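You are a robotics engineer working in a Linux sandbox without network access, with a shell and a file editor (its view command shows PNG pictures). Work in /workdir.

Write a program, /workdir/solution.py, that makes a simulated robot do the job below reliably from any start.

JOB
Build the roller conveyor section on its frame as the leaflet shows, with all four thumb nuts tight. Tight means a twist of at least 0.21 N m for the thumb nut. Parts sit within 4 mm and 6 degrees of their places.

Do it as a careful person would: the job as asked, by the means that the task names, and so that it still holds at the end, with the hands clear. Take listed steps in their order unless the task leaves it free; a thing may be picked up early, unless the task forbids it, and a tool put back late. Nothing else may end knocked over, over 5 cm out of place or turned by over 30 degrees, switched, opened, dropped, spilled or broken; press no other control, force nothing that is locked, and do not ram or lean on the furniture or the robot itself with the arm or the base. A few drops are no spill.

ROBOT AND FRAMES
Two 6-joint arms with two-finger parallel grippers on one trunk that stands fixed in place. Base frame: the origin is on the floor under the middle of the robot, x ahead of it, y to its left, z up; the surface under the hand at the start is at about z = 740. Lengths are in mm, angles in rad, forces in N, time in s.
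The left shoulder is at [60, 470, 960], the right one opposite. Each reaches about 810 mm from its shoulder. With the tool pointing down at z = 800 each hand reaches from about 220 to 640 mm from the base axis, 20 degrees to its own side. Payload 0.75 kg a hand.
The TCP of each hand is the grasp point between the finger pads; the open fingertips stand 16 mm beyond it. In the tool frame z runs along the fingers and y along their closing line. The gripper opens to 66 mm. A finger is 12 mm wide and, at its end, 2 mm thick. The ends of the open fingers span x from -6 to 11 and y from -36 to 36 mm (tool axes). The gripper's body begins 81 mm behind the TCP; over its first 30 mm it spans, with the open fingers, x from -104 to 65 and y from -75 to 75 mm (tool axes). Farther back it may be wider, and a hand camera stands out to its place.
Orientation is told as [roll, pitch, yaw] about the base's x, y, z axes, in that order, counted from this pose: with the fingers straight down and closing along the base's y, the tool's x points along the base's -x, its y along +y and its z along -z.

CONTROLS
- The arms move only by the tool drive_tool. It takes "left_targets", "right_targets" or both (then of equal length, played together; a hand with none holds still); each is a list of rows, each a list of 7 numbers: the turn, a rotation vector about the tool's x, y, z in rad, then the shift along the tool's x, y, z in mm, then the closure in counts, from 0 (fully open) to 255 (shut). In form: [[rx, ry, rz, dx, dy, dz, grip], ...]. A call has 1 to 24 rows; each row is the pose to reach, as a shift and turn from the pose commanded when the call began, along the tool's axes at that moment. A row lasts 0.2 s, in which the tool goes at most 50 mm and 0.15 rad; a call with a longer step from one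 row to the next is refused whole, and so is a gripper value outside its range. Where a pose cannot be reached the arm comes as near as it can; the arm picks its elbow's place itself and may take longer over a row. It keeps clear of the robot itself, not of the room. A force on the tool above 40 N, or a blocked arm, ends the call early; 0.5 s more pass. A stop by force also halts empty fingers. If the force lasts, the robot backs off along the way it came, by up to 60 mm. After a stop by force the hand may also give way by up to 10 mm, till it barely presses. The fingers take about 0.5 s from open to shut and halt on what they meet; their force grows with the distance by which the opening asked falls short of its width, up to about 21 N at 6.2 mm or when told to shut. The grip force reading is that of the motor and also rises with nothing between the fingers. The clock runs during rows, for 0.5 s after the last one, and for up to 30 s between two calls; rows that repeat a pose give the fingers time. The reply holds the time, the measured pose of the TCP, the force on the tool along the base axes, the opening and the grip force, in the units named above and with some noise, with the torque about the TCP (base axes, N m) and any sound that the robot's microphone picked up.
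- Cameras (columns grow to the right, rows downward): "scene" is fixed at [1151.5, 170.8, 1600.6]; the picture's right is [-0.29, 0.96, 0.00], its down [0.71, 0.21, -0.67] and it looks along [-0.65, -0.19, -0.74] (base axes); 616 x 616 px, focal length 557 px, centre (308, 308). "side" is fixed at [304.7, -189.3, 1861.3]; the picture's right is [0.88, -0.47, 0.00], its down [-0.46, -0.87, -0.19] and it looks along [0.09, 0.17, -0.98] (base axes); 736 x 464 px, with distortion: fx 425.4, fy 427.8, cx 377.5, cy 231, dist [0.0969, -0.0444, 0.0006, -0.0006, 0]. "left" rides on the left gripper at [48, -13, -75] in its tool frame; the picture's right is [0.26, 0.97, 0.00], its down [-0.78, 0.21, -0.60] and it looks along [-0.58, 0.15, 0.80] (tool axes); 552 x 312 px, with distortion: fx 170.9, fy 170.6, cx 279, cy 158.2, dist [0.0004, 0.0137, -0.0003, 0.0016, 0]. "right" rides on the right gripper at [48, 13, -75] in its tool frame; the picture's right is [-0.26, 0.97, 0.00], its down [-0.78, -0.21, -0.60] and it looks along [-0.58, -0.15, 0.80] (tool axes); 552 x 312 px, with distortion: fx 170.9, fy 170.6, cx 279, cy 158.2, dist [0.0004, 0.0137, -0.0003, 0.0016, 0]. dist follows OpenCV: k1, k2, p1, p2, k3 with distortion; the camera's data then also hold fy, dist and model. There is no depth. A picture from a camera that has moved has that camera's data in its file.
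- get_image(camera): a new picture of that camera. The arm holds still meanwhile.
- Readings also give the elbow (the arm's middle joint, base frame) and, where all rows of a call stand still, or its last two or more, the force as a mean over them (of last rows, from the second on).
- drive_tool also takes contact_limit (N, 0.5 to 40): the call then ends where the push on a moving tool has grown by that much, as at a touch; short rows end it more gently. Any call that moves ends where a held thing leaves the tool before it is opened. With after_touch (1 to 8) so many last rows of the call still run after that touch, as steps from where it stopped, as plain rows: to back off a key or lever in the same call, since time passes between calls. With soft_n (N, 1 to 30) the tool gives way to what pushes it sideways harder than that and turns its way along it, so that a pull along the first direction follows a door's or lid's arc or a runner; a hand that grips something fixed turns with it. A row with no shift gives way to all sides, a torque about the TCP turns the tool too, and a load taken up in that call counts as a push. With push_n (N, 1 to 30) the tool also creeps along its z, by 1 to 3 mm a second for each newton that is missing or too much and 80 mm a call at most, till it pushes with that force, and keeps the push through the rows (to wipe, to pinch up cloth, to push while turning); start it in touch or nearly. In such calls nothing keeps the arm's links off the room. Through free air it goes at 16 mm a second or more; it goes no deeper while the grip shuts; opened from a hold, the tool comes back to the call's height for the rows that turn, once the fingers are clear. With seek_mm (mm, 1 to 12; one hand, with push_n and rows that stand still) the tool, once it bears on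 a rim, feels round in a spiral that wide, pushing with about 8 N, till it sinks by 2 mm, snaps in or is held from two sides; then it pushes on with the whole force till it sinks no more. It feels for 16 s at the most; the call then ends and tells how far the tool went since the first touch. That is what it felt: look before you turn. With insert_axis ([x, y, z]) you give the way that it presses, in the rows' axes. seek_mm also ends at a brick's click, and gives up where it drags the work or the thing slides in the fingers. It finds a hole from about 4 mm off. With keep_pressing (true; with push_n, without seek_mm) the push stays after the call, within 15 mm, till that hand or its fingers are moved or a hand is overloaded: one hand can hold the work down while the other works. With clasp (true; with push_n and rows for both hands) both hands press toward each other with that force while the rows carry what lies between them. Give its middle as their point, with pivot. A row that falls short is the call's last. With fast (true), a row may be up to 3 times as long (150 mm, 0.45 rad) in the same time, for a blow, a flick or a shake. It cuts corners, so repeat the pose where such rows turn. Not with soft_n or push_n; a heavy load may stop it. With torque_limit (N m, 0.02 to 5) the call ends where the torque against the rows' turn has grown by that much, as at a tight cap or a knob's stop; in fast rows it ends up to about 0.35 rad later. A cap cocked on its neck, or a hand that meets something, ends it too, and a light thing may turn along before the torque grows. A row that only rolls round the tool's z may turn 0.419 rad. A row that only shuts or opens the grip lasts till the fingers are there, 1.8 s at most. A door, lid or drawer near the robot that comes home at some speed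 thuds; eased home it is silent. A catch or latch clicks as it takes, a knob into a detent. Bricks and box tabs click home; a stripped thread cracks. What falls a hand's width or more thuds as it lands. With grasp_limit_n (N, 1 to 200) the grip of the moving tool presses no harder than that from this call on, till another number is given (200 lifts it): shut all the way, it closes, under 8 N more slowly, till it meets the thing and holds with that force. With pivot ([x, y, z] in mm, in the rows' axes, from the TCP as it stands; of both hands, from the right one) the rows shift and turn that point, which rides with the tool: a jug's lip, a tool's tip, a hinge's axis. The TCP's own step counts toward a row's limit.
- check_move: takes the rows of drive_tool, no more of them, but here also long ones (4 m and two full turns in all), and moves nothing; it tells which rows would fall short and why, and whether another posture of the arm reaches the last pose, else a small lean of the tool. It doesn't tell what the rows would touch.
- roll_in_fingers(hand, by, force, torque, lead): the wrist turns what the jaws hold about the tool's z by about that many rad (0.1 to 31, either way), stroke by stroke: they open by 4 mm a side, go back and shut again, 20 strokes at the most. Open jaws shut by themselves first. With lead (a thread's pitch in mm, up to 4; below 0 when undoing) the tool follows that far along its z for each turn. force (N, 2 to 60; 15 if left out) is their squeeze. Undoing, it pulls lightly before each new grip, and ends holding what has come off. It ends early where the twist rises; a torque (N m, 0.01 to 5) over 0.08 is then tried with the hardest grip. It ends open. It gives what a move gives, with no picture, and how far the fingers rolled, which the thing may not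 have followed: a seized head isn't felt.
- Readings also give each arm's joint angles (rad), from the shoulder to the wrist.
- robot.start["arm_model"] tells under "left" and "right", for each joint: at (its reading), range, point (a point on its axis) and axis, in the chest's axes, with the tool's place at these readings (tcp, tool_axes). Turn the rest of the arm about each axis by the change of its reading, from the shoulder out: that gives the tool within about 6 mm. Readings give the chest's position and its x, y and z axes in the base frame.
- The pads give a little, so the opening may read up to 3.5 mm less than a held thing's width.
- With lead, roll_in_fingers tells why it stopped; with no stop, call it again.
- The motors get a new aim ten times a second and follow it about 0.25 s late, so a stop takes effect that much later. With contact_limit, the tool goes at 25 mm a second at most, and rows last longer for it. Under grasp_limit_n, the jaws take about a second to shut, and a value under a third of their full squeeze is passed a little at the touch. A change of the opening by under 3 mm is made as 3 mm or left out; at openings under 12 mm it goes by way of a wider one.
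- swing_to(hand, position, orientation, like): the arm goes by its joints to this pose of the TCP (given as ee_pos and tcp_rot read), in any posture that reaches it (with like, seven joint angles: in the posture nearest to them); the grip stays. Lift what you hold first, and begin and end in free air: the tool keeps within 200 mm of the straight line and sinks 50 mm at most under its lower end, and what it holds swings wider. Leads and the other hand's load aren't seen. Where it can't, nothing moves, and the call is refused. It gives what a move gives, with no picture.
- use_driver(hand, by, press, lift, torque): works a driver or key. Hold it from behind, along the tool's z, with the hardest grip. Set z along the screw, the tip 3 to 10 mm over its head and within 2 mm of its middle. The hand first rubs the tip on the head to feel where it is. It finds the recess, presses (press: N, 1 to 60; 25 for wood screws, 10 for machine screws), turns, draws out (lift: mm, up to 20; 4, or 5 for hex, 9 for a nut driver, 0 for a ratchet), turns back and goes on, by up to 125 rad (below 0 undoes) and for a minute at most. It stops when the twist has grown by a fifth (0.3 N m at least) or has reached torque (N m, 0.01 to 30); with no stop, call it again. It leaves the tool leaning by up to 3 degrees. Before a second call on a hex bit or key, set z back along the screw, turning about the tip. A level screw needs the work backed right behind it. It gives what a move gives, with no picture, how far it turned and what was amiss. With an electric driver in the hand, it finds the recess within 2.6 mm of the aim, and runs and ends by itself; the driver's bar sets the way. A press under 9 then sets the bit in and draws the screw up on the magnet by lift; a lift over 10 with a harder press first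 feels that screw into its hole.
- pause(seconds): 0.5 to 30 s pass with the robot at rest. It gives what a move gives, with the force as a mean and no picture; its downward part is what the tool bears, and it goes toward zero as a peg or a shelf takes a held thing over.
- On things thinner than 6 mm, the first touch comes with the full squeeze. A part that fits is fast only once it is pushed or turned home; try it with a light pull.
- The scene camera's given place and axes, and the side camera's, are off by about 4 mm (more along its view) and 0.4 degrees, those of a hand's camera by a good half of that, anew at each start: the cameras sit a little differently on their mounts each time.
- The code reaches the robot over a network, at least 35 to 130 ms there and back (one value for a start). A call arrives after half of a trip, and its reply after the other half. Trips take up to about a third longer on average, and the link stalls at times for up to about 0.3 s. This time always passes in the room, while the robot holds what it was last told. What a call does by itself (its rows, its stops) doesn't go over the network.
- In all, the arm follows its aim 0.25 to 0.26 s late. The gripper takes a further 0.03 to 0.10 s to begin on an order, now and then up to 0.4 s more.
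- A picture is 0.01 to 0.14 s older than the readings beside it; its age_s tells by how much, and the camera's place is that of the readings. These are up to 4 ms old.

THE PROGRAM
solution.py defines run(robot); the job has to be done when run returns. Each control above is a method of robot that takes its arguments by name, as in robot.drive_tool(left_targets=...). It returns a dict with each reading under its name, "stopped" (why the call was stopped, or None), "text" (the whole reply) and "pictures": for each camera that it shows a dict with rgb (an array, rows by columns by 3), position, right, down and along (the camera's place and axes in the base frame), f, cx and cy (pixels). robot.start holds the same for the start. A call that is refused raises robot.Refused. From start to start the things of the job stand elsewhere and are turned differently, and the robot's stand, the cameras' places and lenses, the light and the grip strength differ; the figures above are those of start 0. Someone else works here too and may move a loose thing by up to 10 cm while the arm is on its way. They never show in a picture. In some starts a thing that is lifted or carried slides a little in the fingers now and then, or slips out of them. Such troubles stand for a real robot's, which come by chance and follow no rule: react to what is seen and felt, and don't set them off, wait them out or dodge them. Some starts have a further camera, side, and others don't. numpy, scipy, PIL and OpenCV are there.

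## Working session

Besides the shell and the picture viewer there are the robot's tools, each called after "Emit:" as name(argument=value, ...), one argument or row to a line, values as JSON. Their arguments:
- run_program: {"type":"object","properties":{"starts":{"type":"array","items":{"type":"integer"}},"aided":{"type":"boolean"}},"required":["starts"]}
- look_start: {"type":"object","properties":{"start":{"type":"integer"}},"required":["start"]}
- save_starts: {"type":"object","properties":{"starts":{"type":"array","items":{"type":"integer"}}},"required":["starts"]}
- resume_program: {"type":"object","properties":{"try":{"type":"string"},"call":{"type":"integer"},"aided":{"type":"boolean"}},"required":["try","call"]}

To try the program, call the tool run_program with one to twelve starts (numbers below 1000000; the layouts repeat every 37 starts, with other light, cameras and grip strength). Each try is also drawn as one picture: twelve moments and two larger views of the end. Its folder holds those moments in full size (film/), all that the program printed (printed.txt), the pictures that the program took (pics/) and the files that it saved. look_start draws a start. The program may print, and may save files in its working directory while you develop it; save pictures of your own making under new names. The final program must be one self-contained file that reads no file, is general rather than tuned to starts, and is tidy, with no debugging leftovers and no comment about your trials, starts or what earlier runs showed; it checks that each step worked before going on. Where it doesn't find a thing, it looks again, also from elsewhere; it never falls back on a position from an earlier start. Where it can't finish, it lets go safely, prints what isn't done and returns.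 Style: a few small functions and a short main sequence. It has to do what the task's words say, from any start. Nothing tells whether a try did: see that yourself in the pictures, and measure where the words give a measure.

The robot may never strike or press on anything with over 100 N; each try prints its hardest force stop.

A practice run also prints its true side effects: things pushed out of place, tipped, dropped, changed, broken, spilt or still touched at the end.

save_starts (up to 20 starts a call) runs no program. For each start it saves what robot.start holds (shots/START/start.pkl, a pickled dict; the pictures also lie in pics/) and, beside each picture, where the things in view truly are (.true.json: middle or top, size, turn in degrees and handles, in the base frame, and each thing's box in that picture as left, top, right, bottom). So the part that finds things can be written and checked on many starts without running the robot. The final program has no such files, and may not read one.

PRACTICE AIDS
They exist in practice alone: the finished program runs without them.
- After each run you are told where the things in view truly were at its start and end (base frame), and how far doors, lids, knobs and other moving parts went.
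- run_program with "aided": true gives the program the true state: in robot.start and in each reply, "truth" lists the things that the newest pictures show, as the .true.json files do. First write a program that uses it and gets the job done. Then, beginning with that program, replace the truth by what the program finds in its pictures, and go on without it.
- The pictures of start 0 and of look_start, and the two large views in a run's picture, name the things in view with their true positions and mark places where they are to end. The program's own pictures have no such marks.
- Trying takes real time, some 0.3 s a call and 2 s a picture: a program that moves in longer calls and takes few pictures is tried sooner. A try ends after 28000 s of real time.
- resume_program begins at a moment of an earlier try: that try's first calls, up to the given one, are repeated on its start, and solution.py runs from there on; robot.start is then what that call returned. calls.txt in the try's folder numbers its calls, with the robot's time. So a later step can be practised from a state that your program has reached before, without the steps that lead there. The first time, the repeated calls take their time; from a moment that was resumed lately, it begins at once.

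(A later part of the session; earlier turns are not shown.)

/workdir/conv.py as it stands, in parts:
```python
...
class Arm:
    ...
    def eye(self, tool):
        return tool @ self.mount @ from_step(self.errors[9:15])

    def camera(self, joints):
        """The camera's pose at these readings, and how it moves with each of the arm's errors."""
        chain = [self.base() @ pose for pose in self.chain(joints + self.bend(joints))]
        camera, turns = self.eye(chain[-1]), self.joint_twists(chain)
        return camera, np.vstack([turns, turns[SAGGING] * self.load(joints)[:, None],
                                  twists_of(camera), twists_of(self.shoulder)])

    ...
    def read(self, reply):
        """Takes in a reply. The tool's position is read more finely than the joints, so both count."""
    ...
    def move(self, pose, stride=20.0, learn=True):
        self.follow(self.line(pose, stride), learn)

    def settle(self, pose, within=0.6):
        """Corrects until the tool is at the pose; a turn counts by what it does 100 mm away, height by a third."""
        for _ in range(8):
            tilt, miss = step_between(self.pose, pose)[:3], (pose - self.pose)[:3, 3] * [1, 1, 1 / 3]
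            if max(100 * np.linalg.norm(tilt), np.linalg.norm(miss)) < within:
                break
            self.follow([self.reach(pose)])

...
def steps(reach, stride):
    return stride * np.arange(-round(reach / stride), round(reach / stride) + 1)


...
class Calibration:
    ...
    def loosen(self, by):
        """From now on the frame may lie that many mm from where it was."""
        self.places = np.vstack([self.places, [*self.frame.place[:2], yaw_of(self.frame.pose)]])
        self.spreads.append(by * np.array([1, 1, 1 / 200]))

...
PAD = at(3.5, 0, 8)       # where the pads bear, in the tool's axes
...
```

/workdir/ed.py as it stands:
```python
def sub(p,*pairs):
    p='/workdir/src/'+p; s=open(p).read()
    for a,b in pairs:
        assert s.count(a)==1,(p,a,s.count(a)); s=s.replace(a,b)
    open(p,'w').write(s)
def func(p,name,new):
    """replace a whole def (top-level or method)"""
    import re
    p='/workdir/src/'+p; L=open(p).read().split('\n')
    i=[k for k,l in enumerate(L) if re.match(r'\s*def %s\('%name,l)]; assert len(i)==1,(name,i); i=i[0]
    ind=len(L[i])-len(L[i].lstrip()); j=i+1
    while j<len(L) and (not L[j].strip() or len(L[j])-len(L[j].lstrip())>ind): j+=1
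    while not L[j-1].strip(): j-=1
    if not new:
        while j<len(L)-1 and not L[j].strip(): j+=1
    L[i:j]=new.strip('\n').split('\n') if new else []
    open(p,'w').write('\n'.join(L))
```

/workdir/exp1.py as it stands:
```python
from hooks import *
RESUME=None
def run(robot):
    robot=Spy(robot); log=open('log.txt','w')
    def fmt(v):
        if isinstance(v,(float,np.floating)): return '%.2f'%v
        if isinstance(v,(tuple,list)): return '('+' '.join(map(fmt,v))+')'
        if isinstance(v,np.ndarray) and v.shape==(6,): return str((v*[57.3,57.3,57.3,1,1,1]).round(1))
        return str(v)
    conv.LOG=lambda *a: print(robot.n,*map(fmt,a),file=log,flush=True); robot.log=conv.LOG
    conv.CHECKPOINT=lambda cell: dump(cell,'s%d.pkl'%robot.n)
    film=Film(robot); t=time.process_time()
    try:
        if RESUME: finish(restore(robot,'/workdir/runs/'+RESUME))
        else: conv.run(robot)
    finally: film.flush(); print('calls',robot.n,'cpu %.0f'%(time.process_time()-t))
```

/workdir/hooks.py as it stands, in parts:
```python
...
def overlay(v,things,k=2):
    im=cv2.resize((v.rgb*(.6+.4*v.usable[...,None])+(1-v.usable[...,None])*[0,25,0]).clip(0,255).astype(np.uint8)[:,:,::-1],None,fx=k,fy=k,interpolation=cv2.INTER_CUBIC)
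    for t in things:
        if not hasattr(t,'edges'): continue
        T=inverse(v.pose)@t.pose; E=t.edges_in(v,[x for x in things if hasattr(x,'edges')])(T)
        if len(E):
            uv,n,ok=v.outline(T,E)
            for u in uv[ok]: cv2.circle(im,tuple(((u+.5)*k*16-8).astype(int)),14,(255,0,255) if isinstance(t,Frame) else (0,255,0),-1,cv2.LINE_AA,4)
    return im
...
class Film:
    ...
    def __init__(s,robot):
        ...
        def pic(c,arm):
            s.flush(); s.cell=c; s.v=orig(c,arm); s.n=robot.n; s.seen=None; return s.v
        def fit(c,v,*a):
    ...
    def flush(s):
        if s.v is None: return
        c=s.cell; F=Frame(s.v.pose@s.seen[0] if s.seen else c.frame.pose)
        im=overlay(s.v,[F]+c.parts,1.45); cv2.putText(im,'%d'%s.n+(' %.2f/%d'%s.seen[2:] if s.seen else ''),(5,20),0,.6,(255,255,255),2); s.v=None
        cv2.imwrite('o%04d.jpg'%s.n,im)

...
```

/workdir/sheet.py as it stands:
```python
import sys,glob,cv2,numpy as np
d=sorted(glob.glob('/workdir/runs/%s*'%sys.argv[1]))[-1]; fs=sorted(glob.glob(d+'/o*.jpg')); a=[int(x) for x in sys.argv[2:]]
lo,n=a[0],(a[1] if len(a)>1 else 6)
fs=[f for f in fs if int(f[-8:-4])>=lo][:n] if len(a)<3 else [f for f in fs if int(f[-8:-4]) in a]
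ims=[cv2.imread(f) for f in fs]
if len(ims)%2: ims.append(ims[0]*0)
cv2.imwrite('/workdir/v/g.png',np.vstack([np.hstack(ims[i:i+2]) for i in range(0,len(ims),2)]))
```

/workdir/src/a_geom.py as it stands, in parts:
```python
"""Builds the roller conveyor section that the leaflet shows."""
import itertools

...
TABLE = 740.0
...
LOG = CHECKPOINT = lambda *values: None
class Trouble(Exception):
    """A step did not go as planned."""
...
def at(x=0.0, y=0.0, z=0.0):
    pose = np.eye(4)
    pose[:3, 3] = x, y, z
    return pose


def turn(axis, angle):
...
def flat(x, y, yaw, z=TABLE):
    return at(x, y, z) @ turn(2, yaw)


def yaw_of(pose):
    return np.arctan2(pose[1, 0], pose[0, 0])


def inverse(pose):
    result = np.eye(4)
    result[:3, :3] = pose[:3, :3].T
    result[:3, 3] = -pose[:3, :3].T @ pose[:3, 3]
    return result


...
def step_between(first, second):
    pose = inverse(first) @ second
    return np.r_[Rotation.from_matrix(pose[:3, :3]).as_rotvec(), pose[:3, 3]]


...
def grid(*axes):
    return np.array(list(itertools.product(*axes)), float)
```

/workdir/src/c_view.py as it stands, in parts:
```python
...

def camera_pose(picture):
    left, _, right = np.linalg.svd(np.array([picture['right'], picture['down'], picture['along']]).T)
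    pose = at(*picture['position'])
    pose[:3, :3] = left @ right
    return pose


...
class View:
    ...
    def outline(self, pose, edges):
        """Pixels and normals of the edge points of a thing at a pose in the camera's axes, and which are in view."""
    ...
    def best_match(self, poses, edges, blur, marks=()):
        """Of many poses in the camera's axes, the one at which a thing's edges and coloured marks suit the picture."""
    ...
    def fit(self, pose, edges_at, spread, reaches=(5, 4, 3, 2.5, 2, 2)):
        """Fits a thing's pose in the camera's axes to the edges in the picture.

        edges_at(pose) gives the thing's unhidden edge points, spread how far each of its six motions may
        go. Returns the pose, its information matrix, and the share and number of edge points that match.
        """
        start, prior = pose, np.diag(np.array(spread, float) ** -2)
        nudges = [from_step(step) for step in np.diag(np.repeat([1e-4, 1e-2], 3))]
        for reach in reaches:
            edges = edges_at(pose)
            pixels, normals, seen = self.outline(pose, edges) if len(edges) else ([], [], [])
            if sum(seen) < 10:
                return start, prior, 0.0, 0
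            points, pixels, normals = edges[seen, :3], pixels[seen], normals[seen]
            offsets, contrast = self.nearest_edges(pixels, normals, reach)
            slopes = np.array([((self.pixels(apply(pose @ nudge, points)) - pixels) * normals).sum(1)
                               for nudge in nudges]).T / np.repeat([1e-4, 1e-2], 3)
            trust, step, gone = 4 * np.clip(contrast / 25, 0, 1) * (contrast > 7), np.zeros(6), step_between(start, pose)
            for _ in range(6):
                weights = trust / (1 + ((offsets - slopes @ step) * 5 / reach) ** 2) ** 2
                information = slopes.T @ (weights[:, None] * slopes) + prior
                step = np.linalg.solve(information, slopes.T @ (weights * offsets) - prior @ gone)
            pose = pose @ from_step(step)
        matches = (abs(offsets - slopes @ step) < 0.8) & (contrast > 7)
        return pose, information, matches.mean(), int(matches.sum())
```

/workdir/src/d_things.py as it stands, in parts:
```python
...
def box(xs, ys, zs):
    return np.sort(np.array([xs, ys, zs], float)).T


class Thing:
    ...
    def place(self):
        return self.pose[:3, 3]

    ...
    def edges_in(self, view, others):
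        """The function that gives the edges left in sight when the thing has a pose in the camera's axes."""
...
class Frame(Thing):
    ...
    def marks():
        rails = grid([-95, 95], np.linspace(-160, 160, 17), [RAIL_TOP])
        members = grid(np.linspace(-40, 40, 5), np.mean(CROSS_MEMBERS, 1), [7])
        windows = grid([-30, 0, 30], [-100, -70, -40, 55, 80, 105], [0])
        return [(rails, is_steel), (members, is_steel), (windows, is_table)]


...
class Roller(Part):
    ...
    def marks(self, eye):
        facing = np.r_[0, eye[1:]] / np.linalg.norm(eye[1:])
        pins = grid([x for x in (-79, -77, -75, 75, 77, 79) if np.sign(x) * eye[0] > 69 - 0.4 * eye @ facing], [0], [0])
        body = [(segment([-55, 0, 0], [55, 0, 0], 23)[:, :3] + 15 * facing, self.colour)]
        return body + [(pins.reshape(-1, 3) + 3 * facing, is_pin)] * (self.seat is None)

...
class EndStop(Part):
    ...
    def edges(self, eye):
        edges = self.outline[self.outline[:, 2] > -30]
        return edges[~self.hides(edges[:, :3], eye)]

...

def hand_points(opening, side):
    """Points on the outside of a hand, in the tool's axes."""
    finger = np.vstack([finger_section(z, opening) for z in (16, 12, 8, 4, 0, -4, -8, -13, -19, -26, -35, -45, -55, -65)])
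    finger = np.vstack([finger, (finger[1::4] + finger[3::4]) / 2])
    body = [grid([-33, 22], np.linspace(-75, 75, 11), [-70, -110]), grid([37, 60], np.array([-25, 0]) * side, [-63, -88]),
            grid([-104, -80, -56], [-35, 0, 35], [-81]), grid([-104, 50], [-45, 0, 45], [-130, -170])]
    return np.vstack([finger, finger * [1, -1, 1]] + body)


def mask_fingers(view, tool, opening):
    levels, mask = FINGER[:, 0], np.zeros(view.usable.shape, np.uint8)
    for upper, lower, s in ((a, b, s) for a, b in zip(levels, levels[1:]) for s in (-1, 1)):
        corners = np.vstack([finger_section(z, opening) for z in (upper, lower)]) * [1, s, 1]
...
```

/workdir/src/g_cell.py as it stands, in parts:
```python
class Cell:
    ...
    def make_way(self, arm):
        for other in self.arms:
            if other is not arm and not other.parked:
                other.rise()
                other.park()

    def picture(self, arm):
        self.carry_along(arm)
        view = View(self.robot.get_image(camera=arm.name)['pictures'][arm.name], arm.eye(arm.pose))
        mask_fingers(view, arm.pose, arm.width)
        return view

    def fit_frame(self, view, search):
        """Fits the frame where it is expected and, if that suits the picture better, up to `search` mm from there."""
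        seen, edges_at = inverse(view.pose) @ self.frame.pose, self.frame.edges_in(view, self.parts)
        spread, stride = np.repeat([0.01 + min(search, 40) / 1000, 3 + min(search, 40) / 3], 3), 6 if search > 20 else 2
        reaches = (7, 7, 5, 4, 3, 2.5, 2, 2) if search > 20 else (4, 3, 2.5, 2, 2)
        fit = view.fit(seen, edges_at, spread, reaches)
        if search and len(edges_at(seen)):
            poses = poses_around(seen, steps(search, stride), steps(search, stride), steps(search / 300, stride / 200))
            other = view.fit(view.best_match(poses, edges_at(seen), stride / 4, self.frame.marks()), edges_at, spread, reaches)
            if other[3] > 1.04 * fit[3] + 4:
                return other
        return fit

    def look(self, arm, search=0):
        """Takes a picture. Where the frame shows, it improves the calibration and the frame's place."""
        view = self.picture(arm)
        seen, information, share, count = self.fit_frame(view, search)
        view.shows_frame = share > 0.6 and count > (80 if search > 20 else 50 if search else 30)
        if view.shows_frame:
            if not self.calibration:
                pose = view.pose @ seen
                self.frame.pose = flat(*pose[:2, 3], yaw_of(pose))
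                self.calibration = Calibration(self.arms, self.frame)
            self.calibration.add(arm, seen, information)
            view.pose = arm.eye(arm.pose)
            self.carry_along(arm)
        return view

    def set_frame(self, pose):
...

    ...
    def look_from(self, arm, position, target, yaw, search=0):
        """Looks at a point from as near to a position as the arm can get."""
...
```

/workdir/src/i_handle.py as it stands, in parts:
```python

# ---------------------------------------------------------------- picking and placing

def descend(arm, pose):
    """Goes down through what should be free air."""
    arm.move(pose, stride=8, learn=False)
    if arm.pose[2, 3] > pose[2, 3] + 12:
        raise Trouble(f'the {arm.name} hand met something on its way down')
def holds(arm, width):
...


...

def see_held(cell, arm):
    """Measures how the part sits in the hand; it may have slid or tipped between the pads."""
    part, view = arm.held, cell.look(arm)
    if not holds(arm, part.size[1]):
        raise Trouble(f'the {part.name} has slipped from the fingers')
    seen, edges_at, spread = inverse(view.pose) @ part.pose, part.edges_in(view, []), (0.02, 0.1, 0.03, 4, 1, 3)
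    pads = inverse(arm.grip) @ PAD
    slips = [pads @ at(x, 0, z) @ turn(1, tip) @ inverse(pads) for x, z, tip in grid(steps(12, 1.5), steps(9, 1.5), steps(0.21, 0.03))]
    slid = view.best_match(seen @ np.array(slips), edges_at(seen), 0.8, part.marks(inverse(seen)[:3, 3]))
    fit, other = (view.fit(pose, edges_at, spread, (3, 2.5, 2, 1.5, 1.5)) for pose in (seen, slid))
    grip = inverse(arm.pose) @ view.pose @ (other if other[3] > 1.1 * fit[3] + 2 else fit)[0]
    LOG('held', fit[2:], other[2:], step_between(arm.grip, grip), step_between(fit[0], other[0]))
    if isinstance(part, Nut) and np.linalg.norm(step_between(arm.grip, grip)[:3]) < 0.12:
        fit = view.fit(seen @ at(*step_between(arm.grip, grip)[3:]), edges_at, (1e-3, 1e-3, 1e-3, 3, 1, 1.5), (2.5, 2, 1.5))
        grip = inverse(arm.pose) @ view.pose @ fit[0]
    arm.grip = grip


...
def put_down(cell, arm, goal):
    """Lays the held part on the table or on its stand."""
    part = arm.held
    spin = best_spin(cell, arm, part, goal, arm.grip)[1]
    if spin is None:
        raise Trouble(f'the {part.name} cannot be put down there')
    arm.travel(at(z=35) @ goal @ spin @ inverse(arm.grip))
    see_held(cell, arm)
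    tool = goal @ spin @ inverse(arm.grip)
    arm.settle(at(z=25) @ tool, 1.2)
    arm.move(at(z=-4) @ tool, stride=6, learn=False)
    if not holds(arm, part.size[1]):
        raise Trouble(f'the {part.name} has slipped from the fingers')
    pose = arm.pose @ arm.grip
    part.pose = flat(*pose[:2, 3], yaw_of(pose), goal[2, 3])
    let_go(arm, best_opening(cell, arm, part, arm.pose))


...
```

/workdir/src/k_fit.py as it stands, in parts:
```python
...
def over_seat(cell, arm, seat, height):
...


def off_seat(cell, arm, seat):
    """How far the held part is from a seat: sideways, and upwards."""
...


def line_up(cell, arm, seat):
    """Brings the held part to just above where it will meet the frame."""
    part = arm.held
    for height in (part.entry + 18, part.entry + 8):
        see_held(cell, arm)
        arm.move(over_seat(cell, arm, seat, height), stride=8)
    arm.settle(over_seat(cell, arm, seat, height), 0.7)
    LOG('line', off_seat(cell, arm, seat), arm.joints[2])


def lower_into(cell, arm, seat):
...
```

View /workdir/v/g.png

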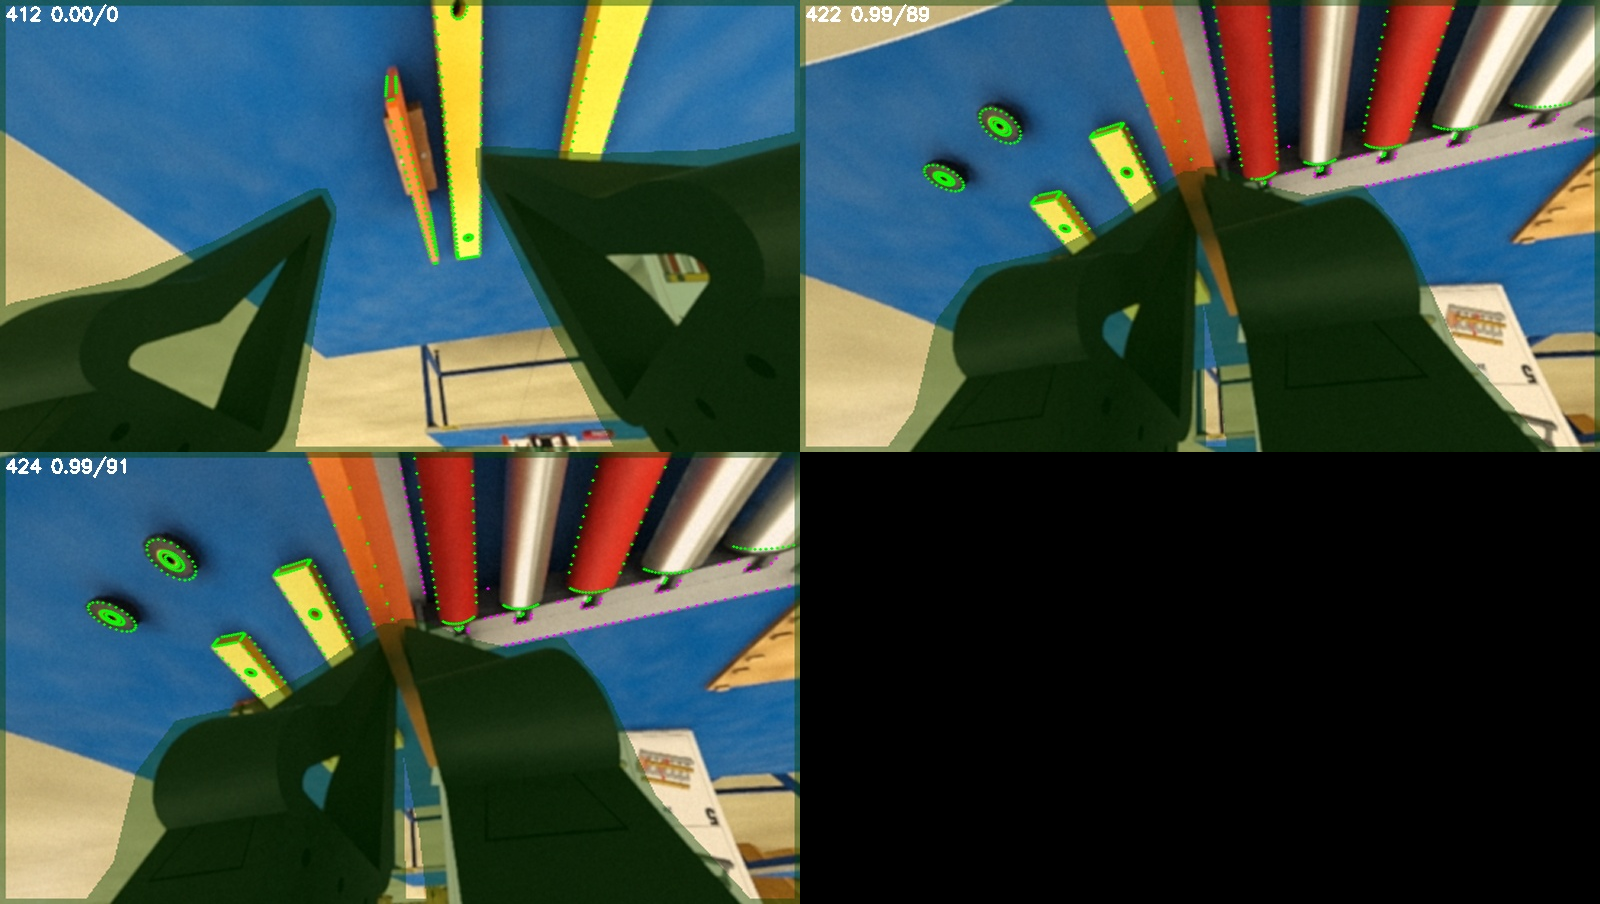

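```bash
cd /workdir; python3 - <<'EOF'
from ed import *
sub('c_view.py',("start, prior = pose, np.diag(np.array(spread, float) ** -2)","start, prior = pose, spread if np.ndim(spread) == 2 else np.diag(np.array(spread, float) ** -2)"),
("""spread how far each of its six motions may
        go. Returns""","""spread how far each of its six motions may
        go (or an information matrix). Returns"""),
("""        matches = (abs(offsets - slopes @ step) < 0.8) & (contrast > 7)
        return pose, information, matches.mean(), int(matches.sum())
""","""        matches = (abs(offsets - slopes @ step) < 0.8) & (contrast > 7)
        return Fit(pose, information, matches.mean(), int(matches.sum()))
"""),("def camera_pose(","Fit = collections.namedtuple('Fit', 'pose information share count')\n\n\ndef camera_pose("))
sub('a_geom.py',("import itertools","import collections\nimport itertools"))
sub('d_things.py',("edges = self.outline[self.outline[:, 2] > -30]","edges = self.outline[self.outline[:, 2] + self.place[2] > TABLE + 19]"),
("def hand_points(",'''class Hand(Thing):
    """A hand that holds a part, as far as it hides things from the other hand's camera."""
    boxes = np.array([box([-10, 14], [-27, 27], [-10, 16]), box([-22, 23], [-39, 39], [-40, -10]),
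                      box([-32, 29], [-42, 42], [-70, -40]), box([-104, 65], [-75, 75], [-250, -70])])


def hand_points('''))
sub('g_cell.py',("if other is not arm and not other.parked:","if other is not arm and not other.parked and not other.held:"),
("    def picture(self, arm):\n        self.carry_along(arm)\n","    def picture(self, arm):\n        self.carry_along()\n"),
("        mask_fingers(view, arm.pose, arm.width)\n","        view.hands = [Hand(other.pose) for other in self.arms if other is not arm and other.held]\n        mask_fingers(view, arm.pose, arm.width)\n"),
("self.frame.edges_in(view, self.parts)","self.frame.edges_in(view, self.parts + view.hands)"),
("if other[3] > 1.04 * fit[3] + 4:","if other.count > 1.04 * fit.count + 4:"),
("            view.pose = arm.eye(arm.pose)\n            self.carry_along(arm)","            view.pose = arm.eye(arm.pose)\n            self.carry_along()"))
func('g_cell.py','carry_along','''
    def carry_along(self):
        """Brings the poses of the parts on the frame and in the hands up to date."""
        self.set_frame(self.frame.pose)
        for arm in self.arms:
            if arm.held:
                arm.held.pose = arm.pose @ arm.grip

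    def other(self, arm):
        return self.arms[arm is self.arms[0]]
''')
func('i_handle.py','see_held','''
def fit_slipped(view, arm):
    """Fits a held part that may have slid or tipped between the pads."""
    part = arm.held
    seen, edges_at, pads = inverse(view.pose) @ part.pose, part.edges_in(view, view.hands), inverse(arm.grip) @ PAD
    fit = view.fit(seen, edges_at, HELD_SPREAD, (3, 2.5, 2, 1.5, 1.5))
    if not len(edges_at(seen)):
        return fit
    slips = [pads @ at(x, 0, z) @ turn(1, tip) @ inverse(pads) for x, z, tip in grid(steps(15, 1.5), steps(12, 1.5), steps(0.3, 0.03))]
    slid = view.best_match(seen @ np.array(slips), edges_at(seen), 0.8, part.marks(inverse(seen)[:3, 3]))
    other = view.fit(slid, edges_at, HELD_SPREAD, (2.5, 2, 1.5, 1.5))
    LOG('slip?', fit[2:], other[2:], step_between(seen, fit.pose), step_between(fit.pose, other.pose))
    return other if other.count > 1.15 * fit.count + 2 else fit


def see_held(cell, arm):
    """Measures how the part sits in the hand. All but a nut also need the other hand's view from the side."""
    part, other, views = arm.held, cell.other(arm), []
    cell.carry_along()
    if not isinstance(part, Nut):
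        cell.calibration.loosen(1)
        views.append(cell.look_from(other, part.place + [-40, 190 * other.side, 120], part.place - [0, 0, 15], -0.8 * other.side, 6))
    views.append(cell.look(arm))
    if not holds(arm, part.size[1]):
        raise Trouble(f'the {part.name} has slipped from the fingers')
    fit = fit_slipped(views[0], arm)
    pose, spread = views[0].pose @ fit.pose, np.linalg.inv(2 * np.linalg.inv(fit.information) + VIEWS_DIFFER)
    if isinstance(part, Nut) and np.linalg.norm(step_between(part.pose, pose)[:3]) < 0.12:
        pose[:3, :3], spread = part.pose[:3, :3], (1e-3, 1e-3, 1e-3, 3, 1, 1.5)
    own = views[-1].fit(inverse(views[-1].pose) @ pose, part.edges_in(views[-1], []), spread, (3, 2.5, 2, 1.5))
    LOG('held', own[2:], step_between(part.pose, views[-1].pose @ own.pose), np.sqrt(np.diag(np.linalg.inv(own.information))))
    arm.grip = inverse(arm.pose) @ views[-1].pose @ own.pose
''')
sub('i_handle.py',("picking and placing\n","""picking and placing

HELD_SPREAD = (0.01, 0.1, 0.012, 4, 0.8, 3)
VIEWS_DIFFER = np.diag(np.repeat([0.003, 0.5], 3) ** 2)

"""))
func('k_fit.py','line_up','''
def line_up(cell, arm, seat):
    """Brings the held part to just above where it will meet the frame."""
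    height = arm.held.entry + 8
    arm.move(over_seat(cell, arm, seat, height + 14), stride=8)
    see_held(cell, arm)
    arm.move(over_seat(cell, arm, seat, height), stride=8)
    arm.settle(over_seat(cell, arm, seat, height), 0.7)
    LOG('line', off_seat(cell, arm, seat), arm.joints[2])
''')
sub('i_handle.py',("    part.pose = flat(*pose[:2, 3], yaw_of(pose), goal[2, 3])\n","    part.pose = flat(*pose[:2, 3], yaw_of(pose), goal[2, 3])\n"))
EOF
./build.sh; sed -i "s/im=overlay(s.v,\[F\]+c.parts,1.45)/c.carry_along(); im=overlay(s.v,[F]+c.parts+s.v.hands,1.45)/; s/\[x for x in things if hasattr(x,'edges')\]/things/" hooks.py
python3 - <<'EOF'
s=open('/workdir/hooks.py').read()
s=s.replace("s.flush(); s.cell=c; s.v=orig(c,arm);","s.flush(); s.cell=c; s.v=orig(c,arm);")
open('/workdir/hooks.py','w').write(s)
EOF
sed -i "s/^RESUME=.*/RESUME='033_start4\/s408.pkl'/" exp1.py; ls runs/033_start4/*.pkl
```

```text
runs/033_start4/s202.pkl
runs/033_start4/s231.pkl
runs/033_start4/s257.pkl
runs/033_start4/s310.pkl
runs/033_start4/s343.pkl
runs/033_start4/s373.pkl
runs/033_start4/s408.pkl
runs/033_start4/s60.pkl
```

Emit:
resume_program(
  try="runs/033_start4",
  call=408,
)

```text
start 4: the program ran to its end; ended at 1502 s after 505 calls; force stops 0; side effects: none; picture: runs/034_start4/film.png
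truly, at the start (base frame, mm): steel roller middle [443.0, 245.0, 761.0], turned 0.0 degrees; steel roller middle [551.0, 245.0, 761.0], turned 180.0 degrees; steel roller middle [599.0, 245.0, 761.0], turned 0.0 degrees; brake roller middle [495.0, 245.0, 761.0], turned 0.0 degrees; steel roller middle [703.0, 245.0, 761.0], turned 0.0 degrees; brake roller middle [651.0, 245.0, 761.0], turned 0.0 degrees; end stop middle [620.0, -415.0, 789.0], turned -90.0 degrees; guide bar middle [590.0, -257.0, 748.0], turned 1.0 degrees; guide bar middle [639.0, -369.0, 748.0], turned -3.0 degrees; thumb nut middle [429.0, -57.0, 748.0], turned 66.0 degrees; thumb nut middle [412.0, 32.0, 748.0], turned 92.0 degrees; thumb nut middle [394.0, 102.0, 748.0], turned 81.0 degrees; thumb nut middle [407.0, -186.0, 748.0], turned -11.0 degrees; conveyor frame middle [600.0, -50.0, 777.0], turned -90.0 degrees
truly, at the end (base frame, mm): steel roller middle [429.0, 35.0, 780.0], turned -90.0 degrees; steel roller middle [431.0, 85.0, 780.0], turned -90.0 degrees; steel roller middle [429.0, -65.0, 780.0], turned -90.0 degrees; brake roller middle [429.0, -15.0, 780.0], turned 90.0 degrees; steel roller middle [432.0, 135.0, 780.0], turned -90.0 degrees; brake roller middle [430.0, -114.0, 780.0], turned -90.0 degrees; end stop middle [429.0, -152.0, 791.0], turned -90.0 degrees; guide bar middle [341.0, 1.0, 796.0], turned -90.0 degrees; guide bar middle [518.0, 0.0, 796.0], turned 90.0 degrees; thumb nut middle [518.0, -110.0, 812.0], turned 91.0 degrees; thumb nut middle [411.0, 418.0, 748.0], turned 152.0 degrees; thumb nut middle [340.0, 111.0, 812.0], turned 18.0 degrees; thumb nut middle [340.0, -109.0, 812.0], turned 18.0 degrees
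Not done: the fingers missed the thumb nut
calls 913 cpu 12
```

```bash
cd /workdir; d=$(ls -d runs/* | tail -1); wc $d/log.txt; grep -v -e stroke  $d/log.txt | cut -c1-190
```

```text
  88  936 4827 runs/034_start4/log.txt
408 FIT end stop [   0. -152.] right 1.2 7.00 [ 7.16  0.   37.78]
412 sight end stop 0.78 [ 0.  -0.  -0.6  0.2  0.  -0.1]
424 slip? (0.88 73) (0.88 73) [-0.1 -0.1 -0.1  1.3 -0.3 -0.6] [ 0. -0.  0.  0.  0.  0.]
424 held (0.90 26) [ 0.1 -0.1 -0.2  1.2 -0.1 -0.5] [0.1 0.5 0.2 0.6 0.2 0.7]
425 line (0.40 48.48) 1.56
426 lower 33.00 (0.29 33.57)
427 lower 23.50 (0.80 23.56)
428 lower 14.00 (0.95 13.77)
429 lower 4.50 (0.40 2.79)
430 lower -5.00 (1.23 -0.44)
437 seated end stop 0.59 [-0.1  0.  -0.1  0.1  0.3 -0.1] [429.75 -19.23]
437 FIT guide bar [-89.   0.] right 6.7 0.00 [-8.5  0.  12. ]
440 sight guide bar 1.00 [ 0.  -0.  -0.3 -0.6 -0.5  0.4]
453 slip? (0.96 91) (0.96 91) [ 0.1 -0.7 -0.3  0.3  0.1 -0.2] [ 0.   0.1  0.   0.1  0.1 -0.3]
453 held (0.97 67) [-0.  -0.1 -0.  -0.5 -0.1 -0.4] [0.6 0.1 0.1 0.6 0.1 0.3]
454 line (0.35 32.58) 1.11
455 lower 18.00 (0.20 17.46)
456 lower 6.50 (0.15 6.24)
457 lower -5.00 (0.18 -0.26)
464 seated guide bar 0.94 [-0.4  0.2 -0.1  0.3 -0.8  0.2] [429.6 -19.6]
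485 slide [430. -90.] [ 0.   0.   0.   0.3 -3.2  0. ] (32.90 32.90)
486 slide [430. -90.] [ 0.   0.  -0.1  0.4 -1.1  0. ] (32.90 32.90)
498 FIT guide bar [89.  0.] right 18.2 7.00 [-31.74   0.    16.36]
502 sight guide bar 0.99 [-0.   0.  -0.1  0.   0.7  0.2]
517 slip? (0.97 107) (0.96 106) [-0.1  0.3 -0.2 -0.5  0.2 -0.9] [-0.  -0.   0.  -0.1 -0.1 -0.2]
517 held (1.00 74) [-0.1 -0.2 -0.1  0.5 -0.2 -0.4] [0.6 0.1 0.  0.5 0.1 0.2]
526 line (0.93 31.26) 0.94
527 lower 18.00 (1.32 14.57)
528 lower 6.50 (0.76 6.57)
529 lower -5.00 (0.46 -0.01)
536 seated guide bar 0.97 [-1.   0.2 -0.2 -0.4  0.2  0.5] [428.98 -88.46]
536 FIT thumb nut [ -89. -110.] right 2.2 0.00 [ 0.   0.  11.5]
539 sight thumb nut 0.81 [ 0.   0.   0.  -0.8  0.1 -0. ]
549 slip? (0.56 35) (0.53 33) [ 0.   3.5  0.   0.3 -0.  -1. ] [ 0.   1.1 -0.  -0.4  0.1  0.3]
549 held (0.55 34) [-0.   0.   0.   0.9 -0.1 -1.3] [0.1 0.1 0.1 0.5 0.2 0.7]
551 line (0.52 18.24) 1.91
552 nut on 1.29 6.19
595 STOP drive_tool stopped in row 6 (right hand): the torque grew by the amount asked; the commanded pose is 
614 tighten [0.   0.23 0.2  0.21 0.26 0.33 0.32 0.4 ] 0.02
620 seated thumb nut 0.88 [ 0.1  0.1  0.   0.2 -0.4 -0.4] [428.37 -89.38]
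620 FIT thumb nut [  89. -110.] right 2.3 0.00 [ 0.   0.  11.5]
623 sight thumb nut 0.74 [ 0.   0.   0.  -0.8  0.2 -0. ]
649 slip? (0.48 30) (0.53 33) [-0.1  0.9 -0.   1.3 -0.1 -0.1] [ 0.1  3.2  0.   0.  -0.  -0.1]
649 held (0.48 30) [-0.   0.   0.   1.5 -0.1 -0.4] [0.1 0.1 0.1 0.6 0.2 0.8]
658 line (2.11 16.35) 1.17
659 nut on 0.82 6.06
718 STOP drive_tool stopped in row 6 (right hand): the torque grew by the amount asked; the commanded pose is 
733 tighten [0.   0.38 0.33 0.3 ] 0.01
739 seated thumb nut 0.89 [-0.  -0.2  0.   0.3 -0.1  0.6] [428.44 -89.57]
739 FIT thumb nut [-89. 110.] left 2.2 0.00 [ 0.   0.  11.5]
743 sight thumb nut 0.94 [ 0.  -0.   0.  -1.6 -0.3 -0. ]
757 slip? (0.62 39) (0.63 39) [-0.   1.6  0.   0.6  0.  -1.2] [-0.   0.7  0.  -0.2 -0.   0.2]
757 held (0.60 38) [ 0.   0.   0.   0.9  0.1 -1.6] [0.1 0.1 0.1 0.5 0.2 0.7]
762 line (0.23 17.03) 1.17
763 nut on 0.83 5.74
818 STOP drive_tool stopped in row 10 (left hand): the torque grew by the amount asked; the commanded pose is 
836 tighten [0.   0.2  0.26 0.27 0.33 0.34 0.42] 0.04
844 seated thumb nut 0.72 [ 0.4  0.1  0.  -0.3 -1.2 -0.4] [428.74 -89.32]
873 slide [430.   6.] [ 0.   0.  -0.1  2.5  5.5  0. ] (32.90 41.90)
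874 slide [430.   6.] [ 0.   0.  -0.   1.8  2.2  0. ] (32.90 41.90)
875 slide [430.   6.] [0.  0.  0.1 1.6 1.4 0. ] (32.90 41.90)
876 slide [430.   6.] [0.  0.  0.1 1.4 1.  0. ] (32.90 41.90)
890 FIT thumb nut [ 89. 110.] left 3.8 0.00 [ 0.   0.  11.5]
893 sight thumb nut 0.88 [-0.   0.   0.  -0.9 -0.3 -0.1]
```

```bash
cd /workdir; tail -22 runs/034_start4/calls.txt | awk '{printf "%s:%s ",$1,$2}'; python3 sheet.py 034 424 517 890 893; ls runs/034_start4/film runs/034_start4/*.pkl
```

```text
892:1479.3 893:1479.4 894:1480.7 895:1482.2 896:1483.2 897:1484.2 898:1485.3 899:1486.3 900:1487.4 901:1488.4 902:1489.4 903:1490.5 904:1492.1 905:1493.1 906:1494.2 907:1495.2 908:1496.2 909:1497.3 910:1498.3 911:1499.4 912:1500.4 913:1501.8 runs/034_start4/s437.pkl
runs/034_start4/s464.pkl
runs/034_start4/s536.pkl
runs/034_start4/s620.pkl
runs/034_start4/s739.pkl
runs/034_start4/s844.pkl

runs/034_start4/film:
00_0s.png
01_53s.png
02_95s.png
03_159s.png
04_256s.png
05_355s.png
06_548s.png
07_715s.png
08_881s.png
09_1084s.png
10_1265s.png
11_1502s.png
```

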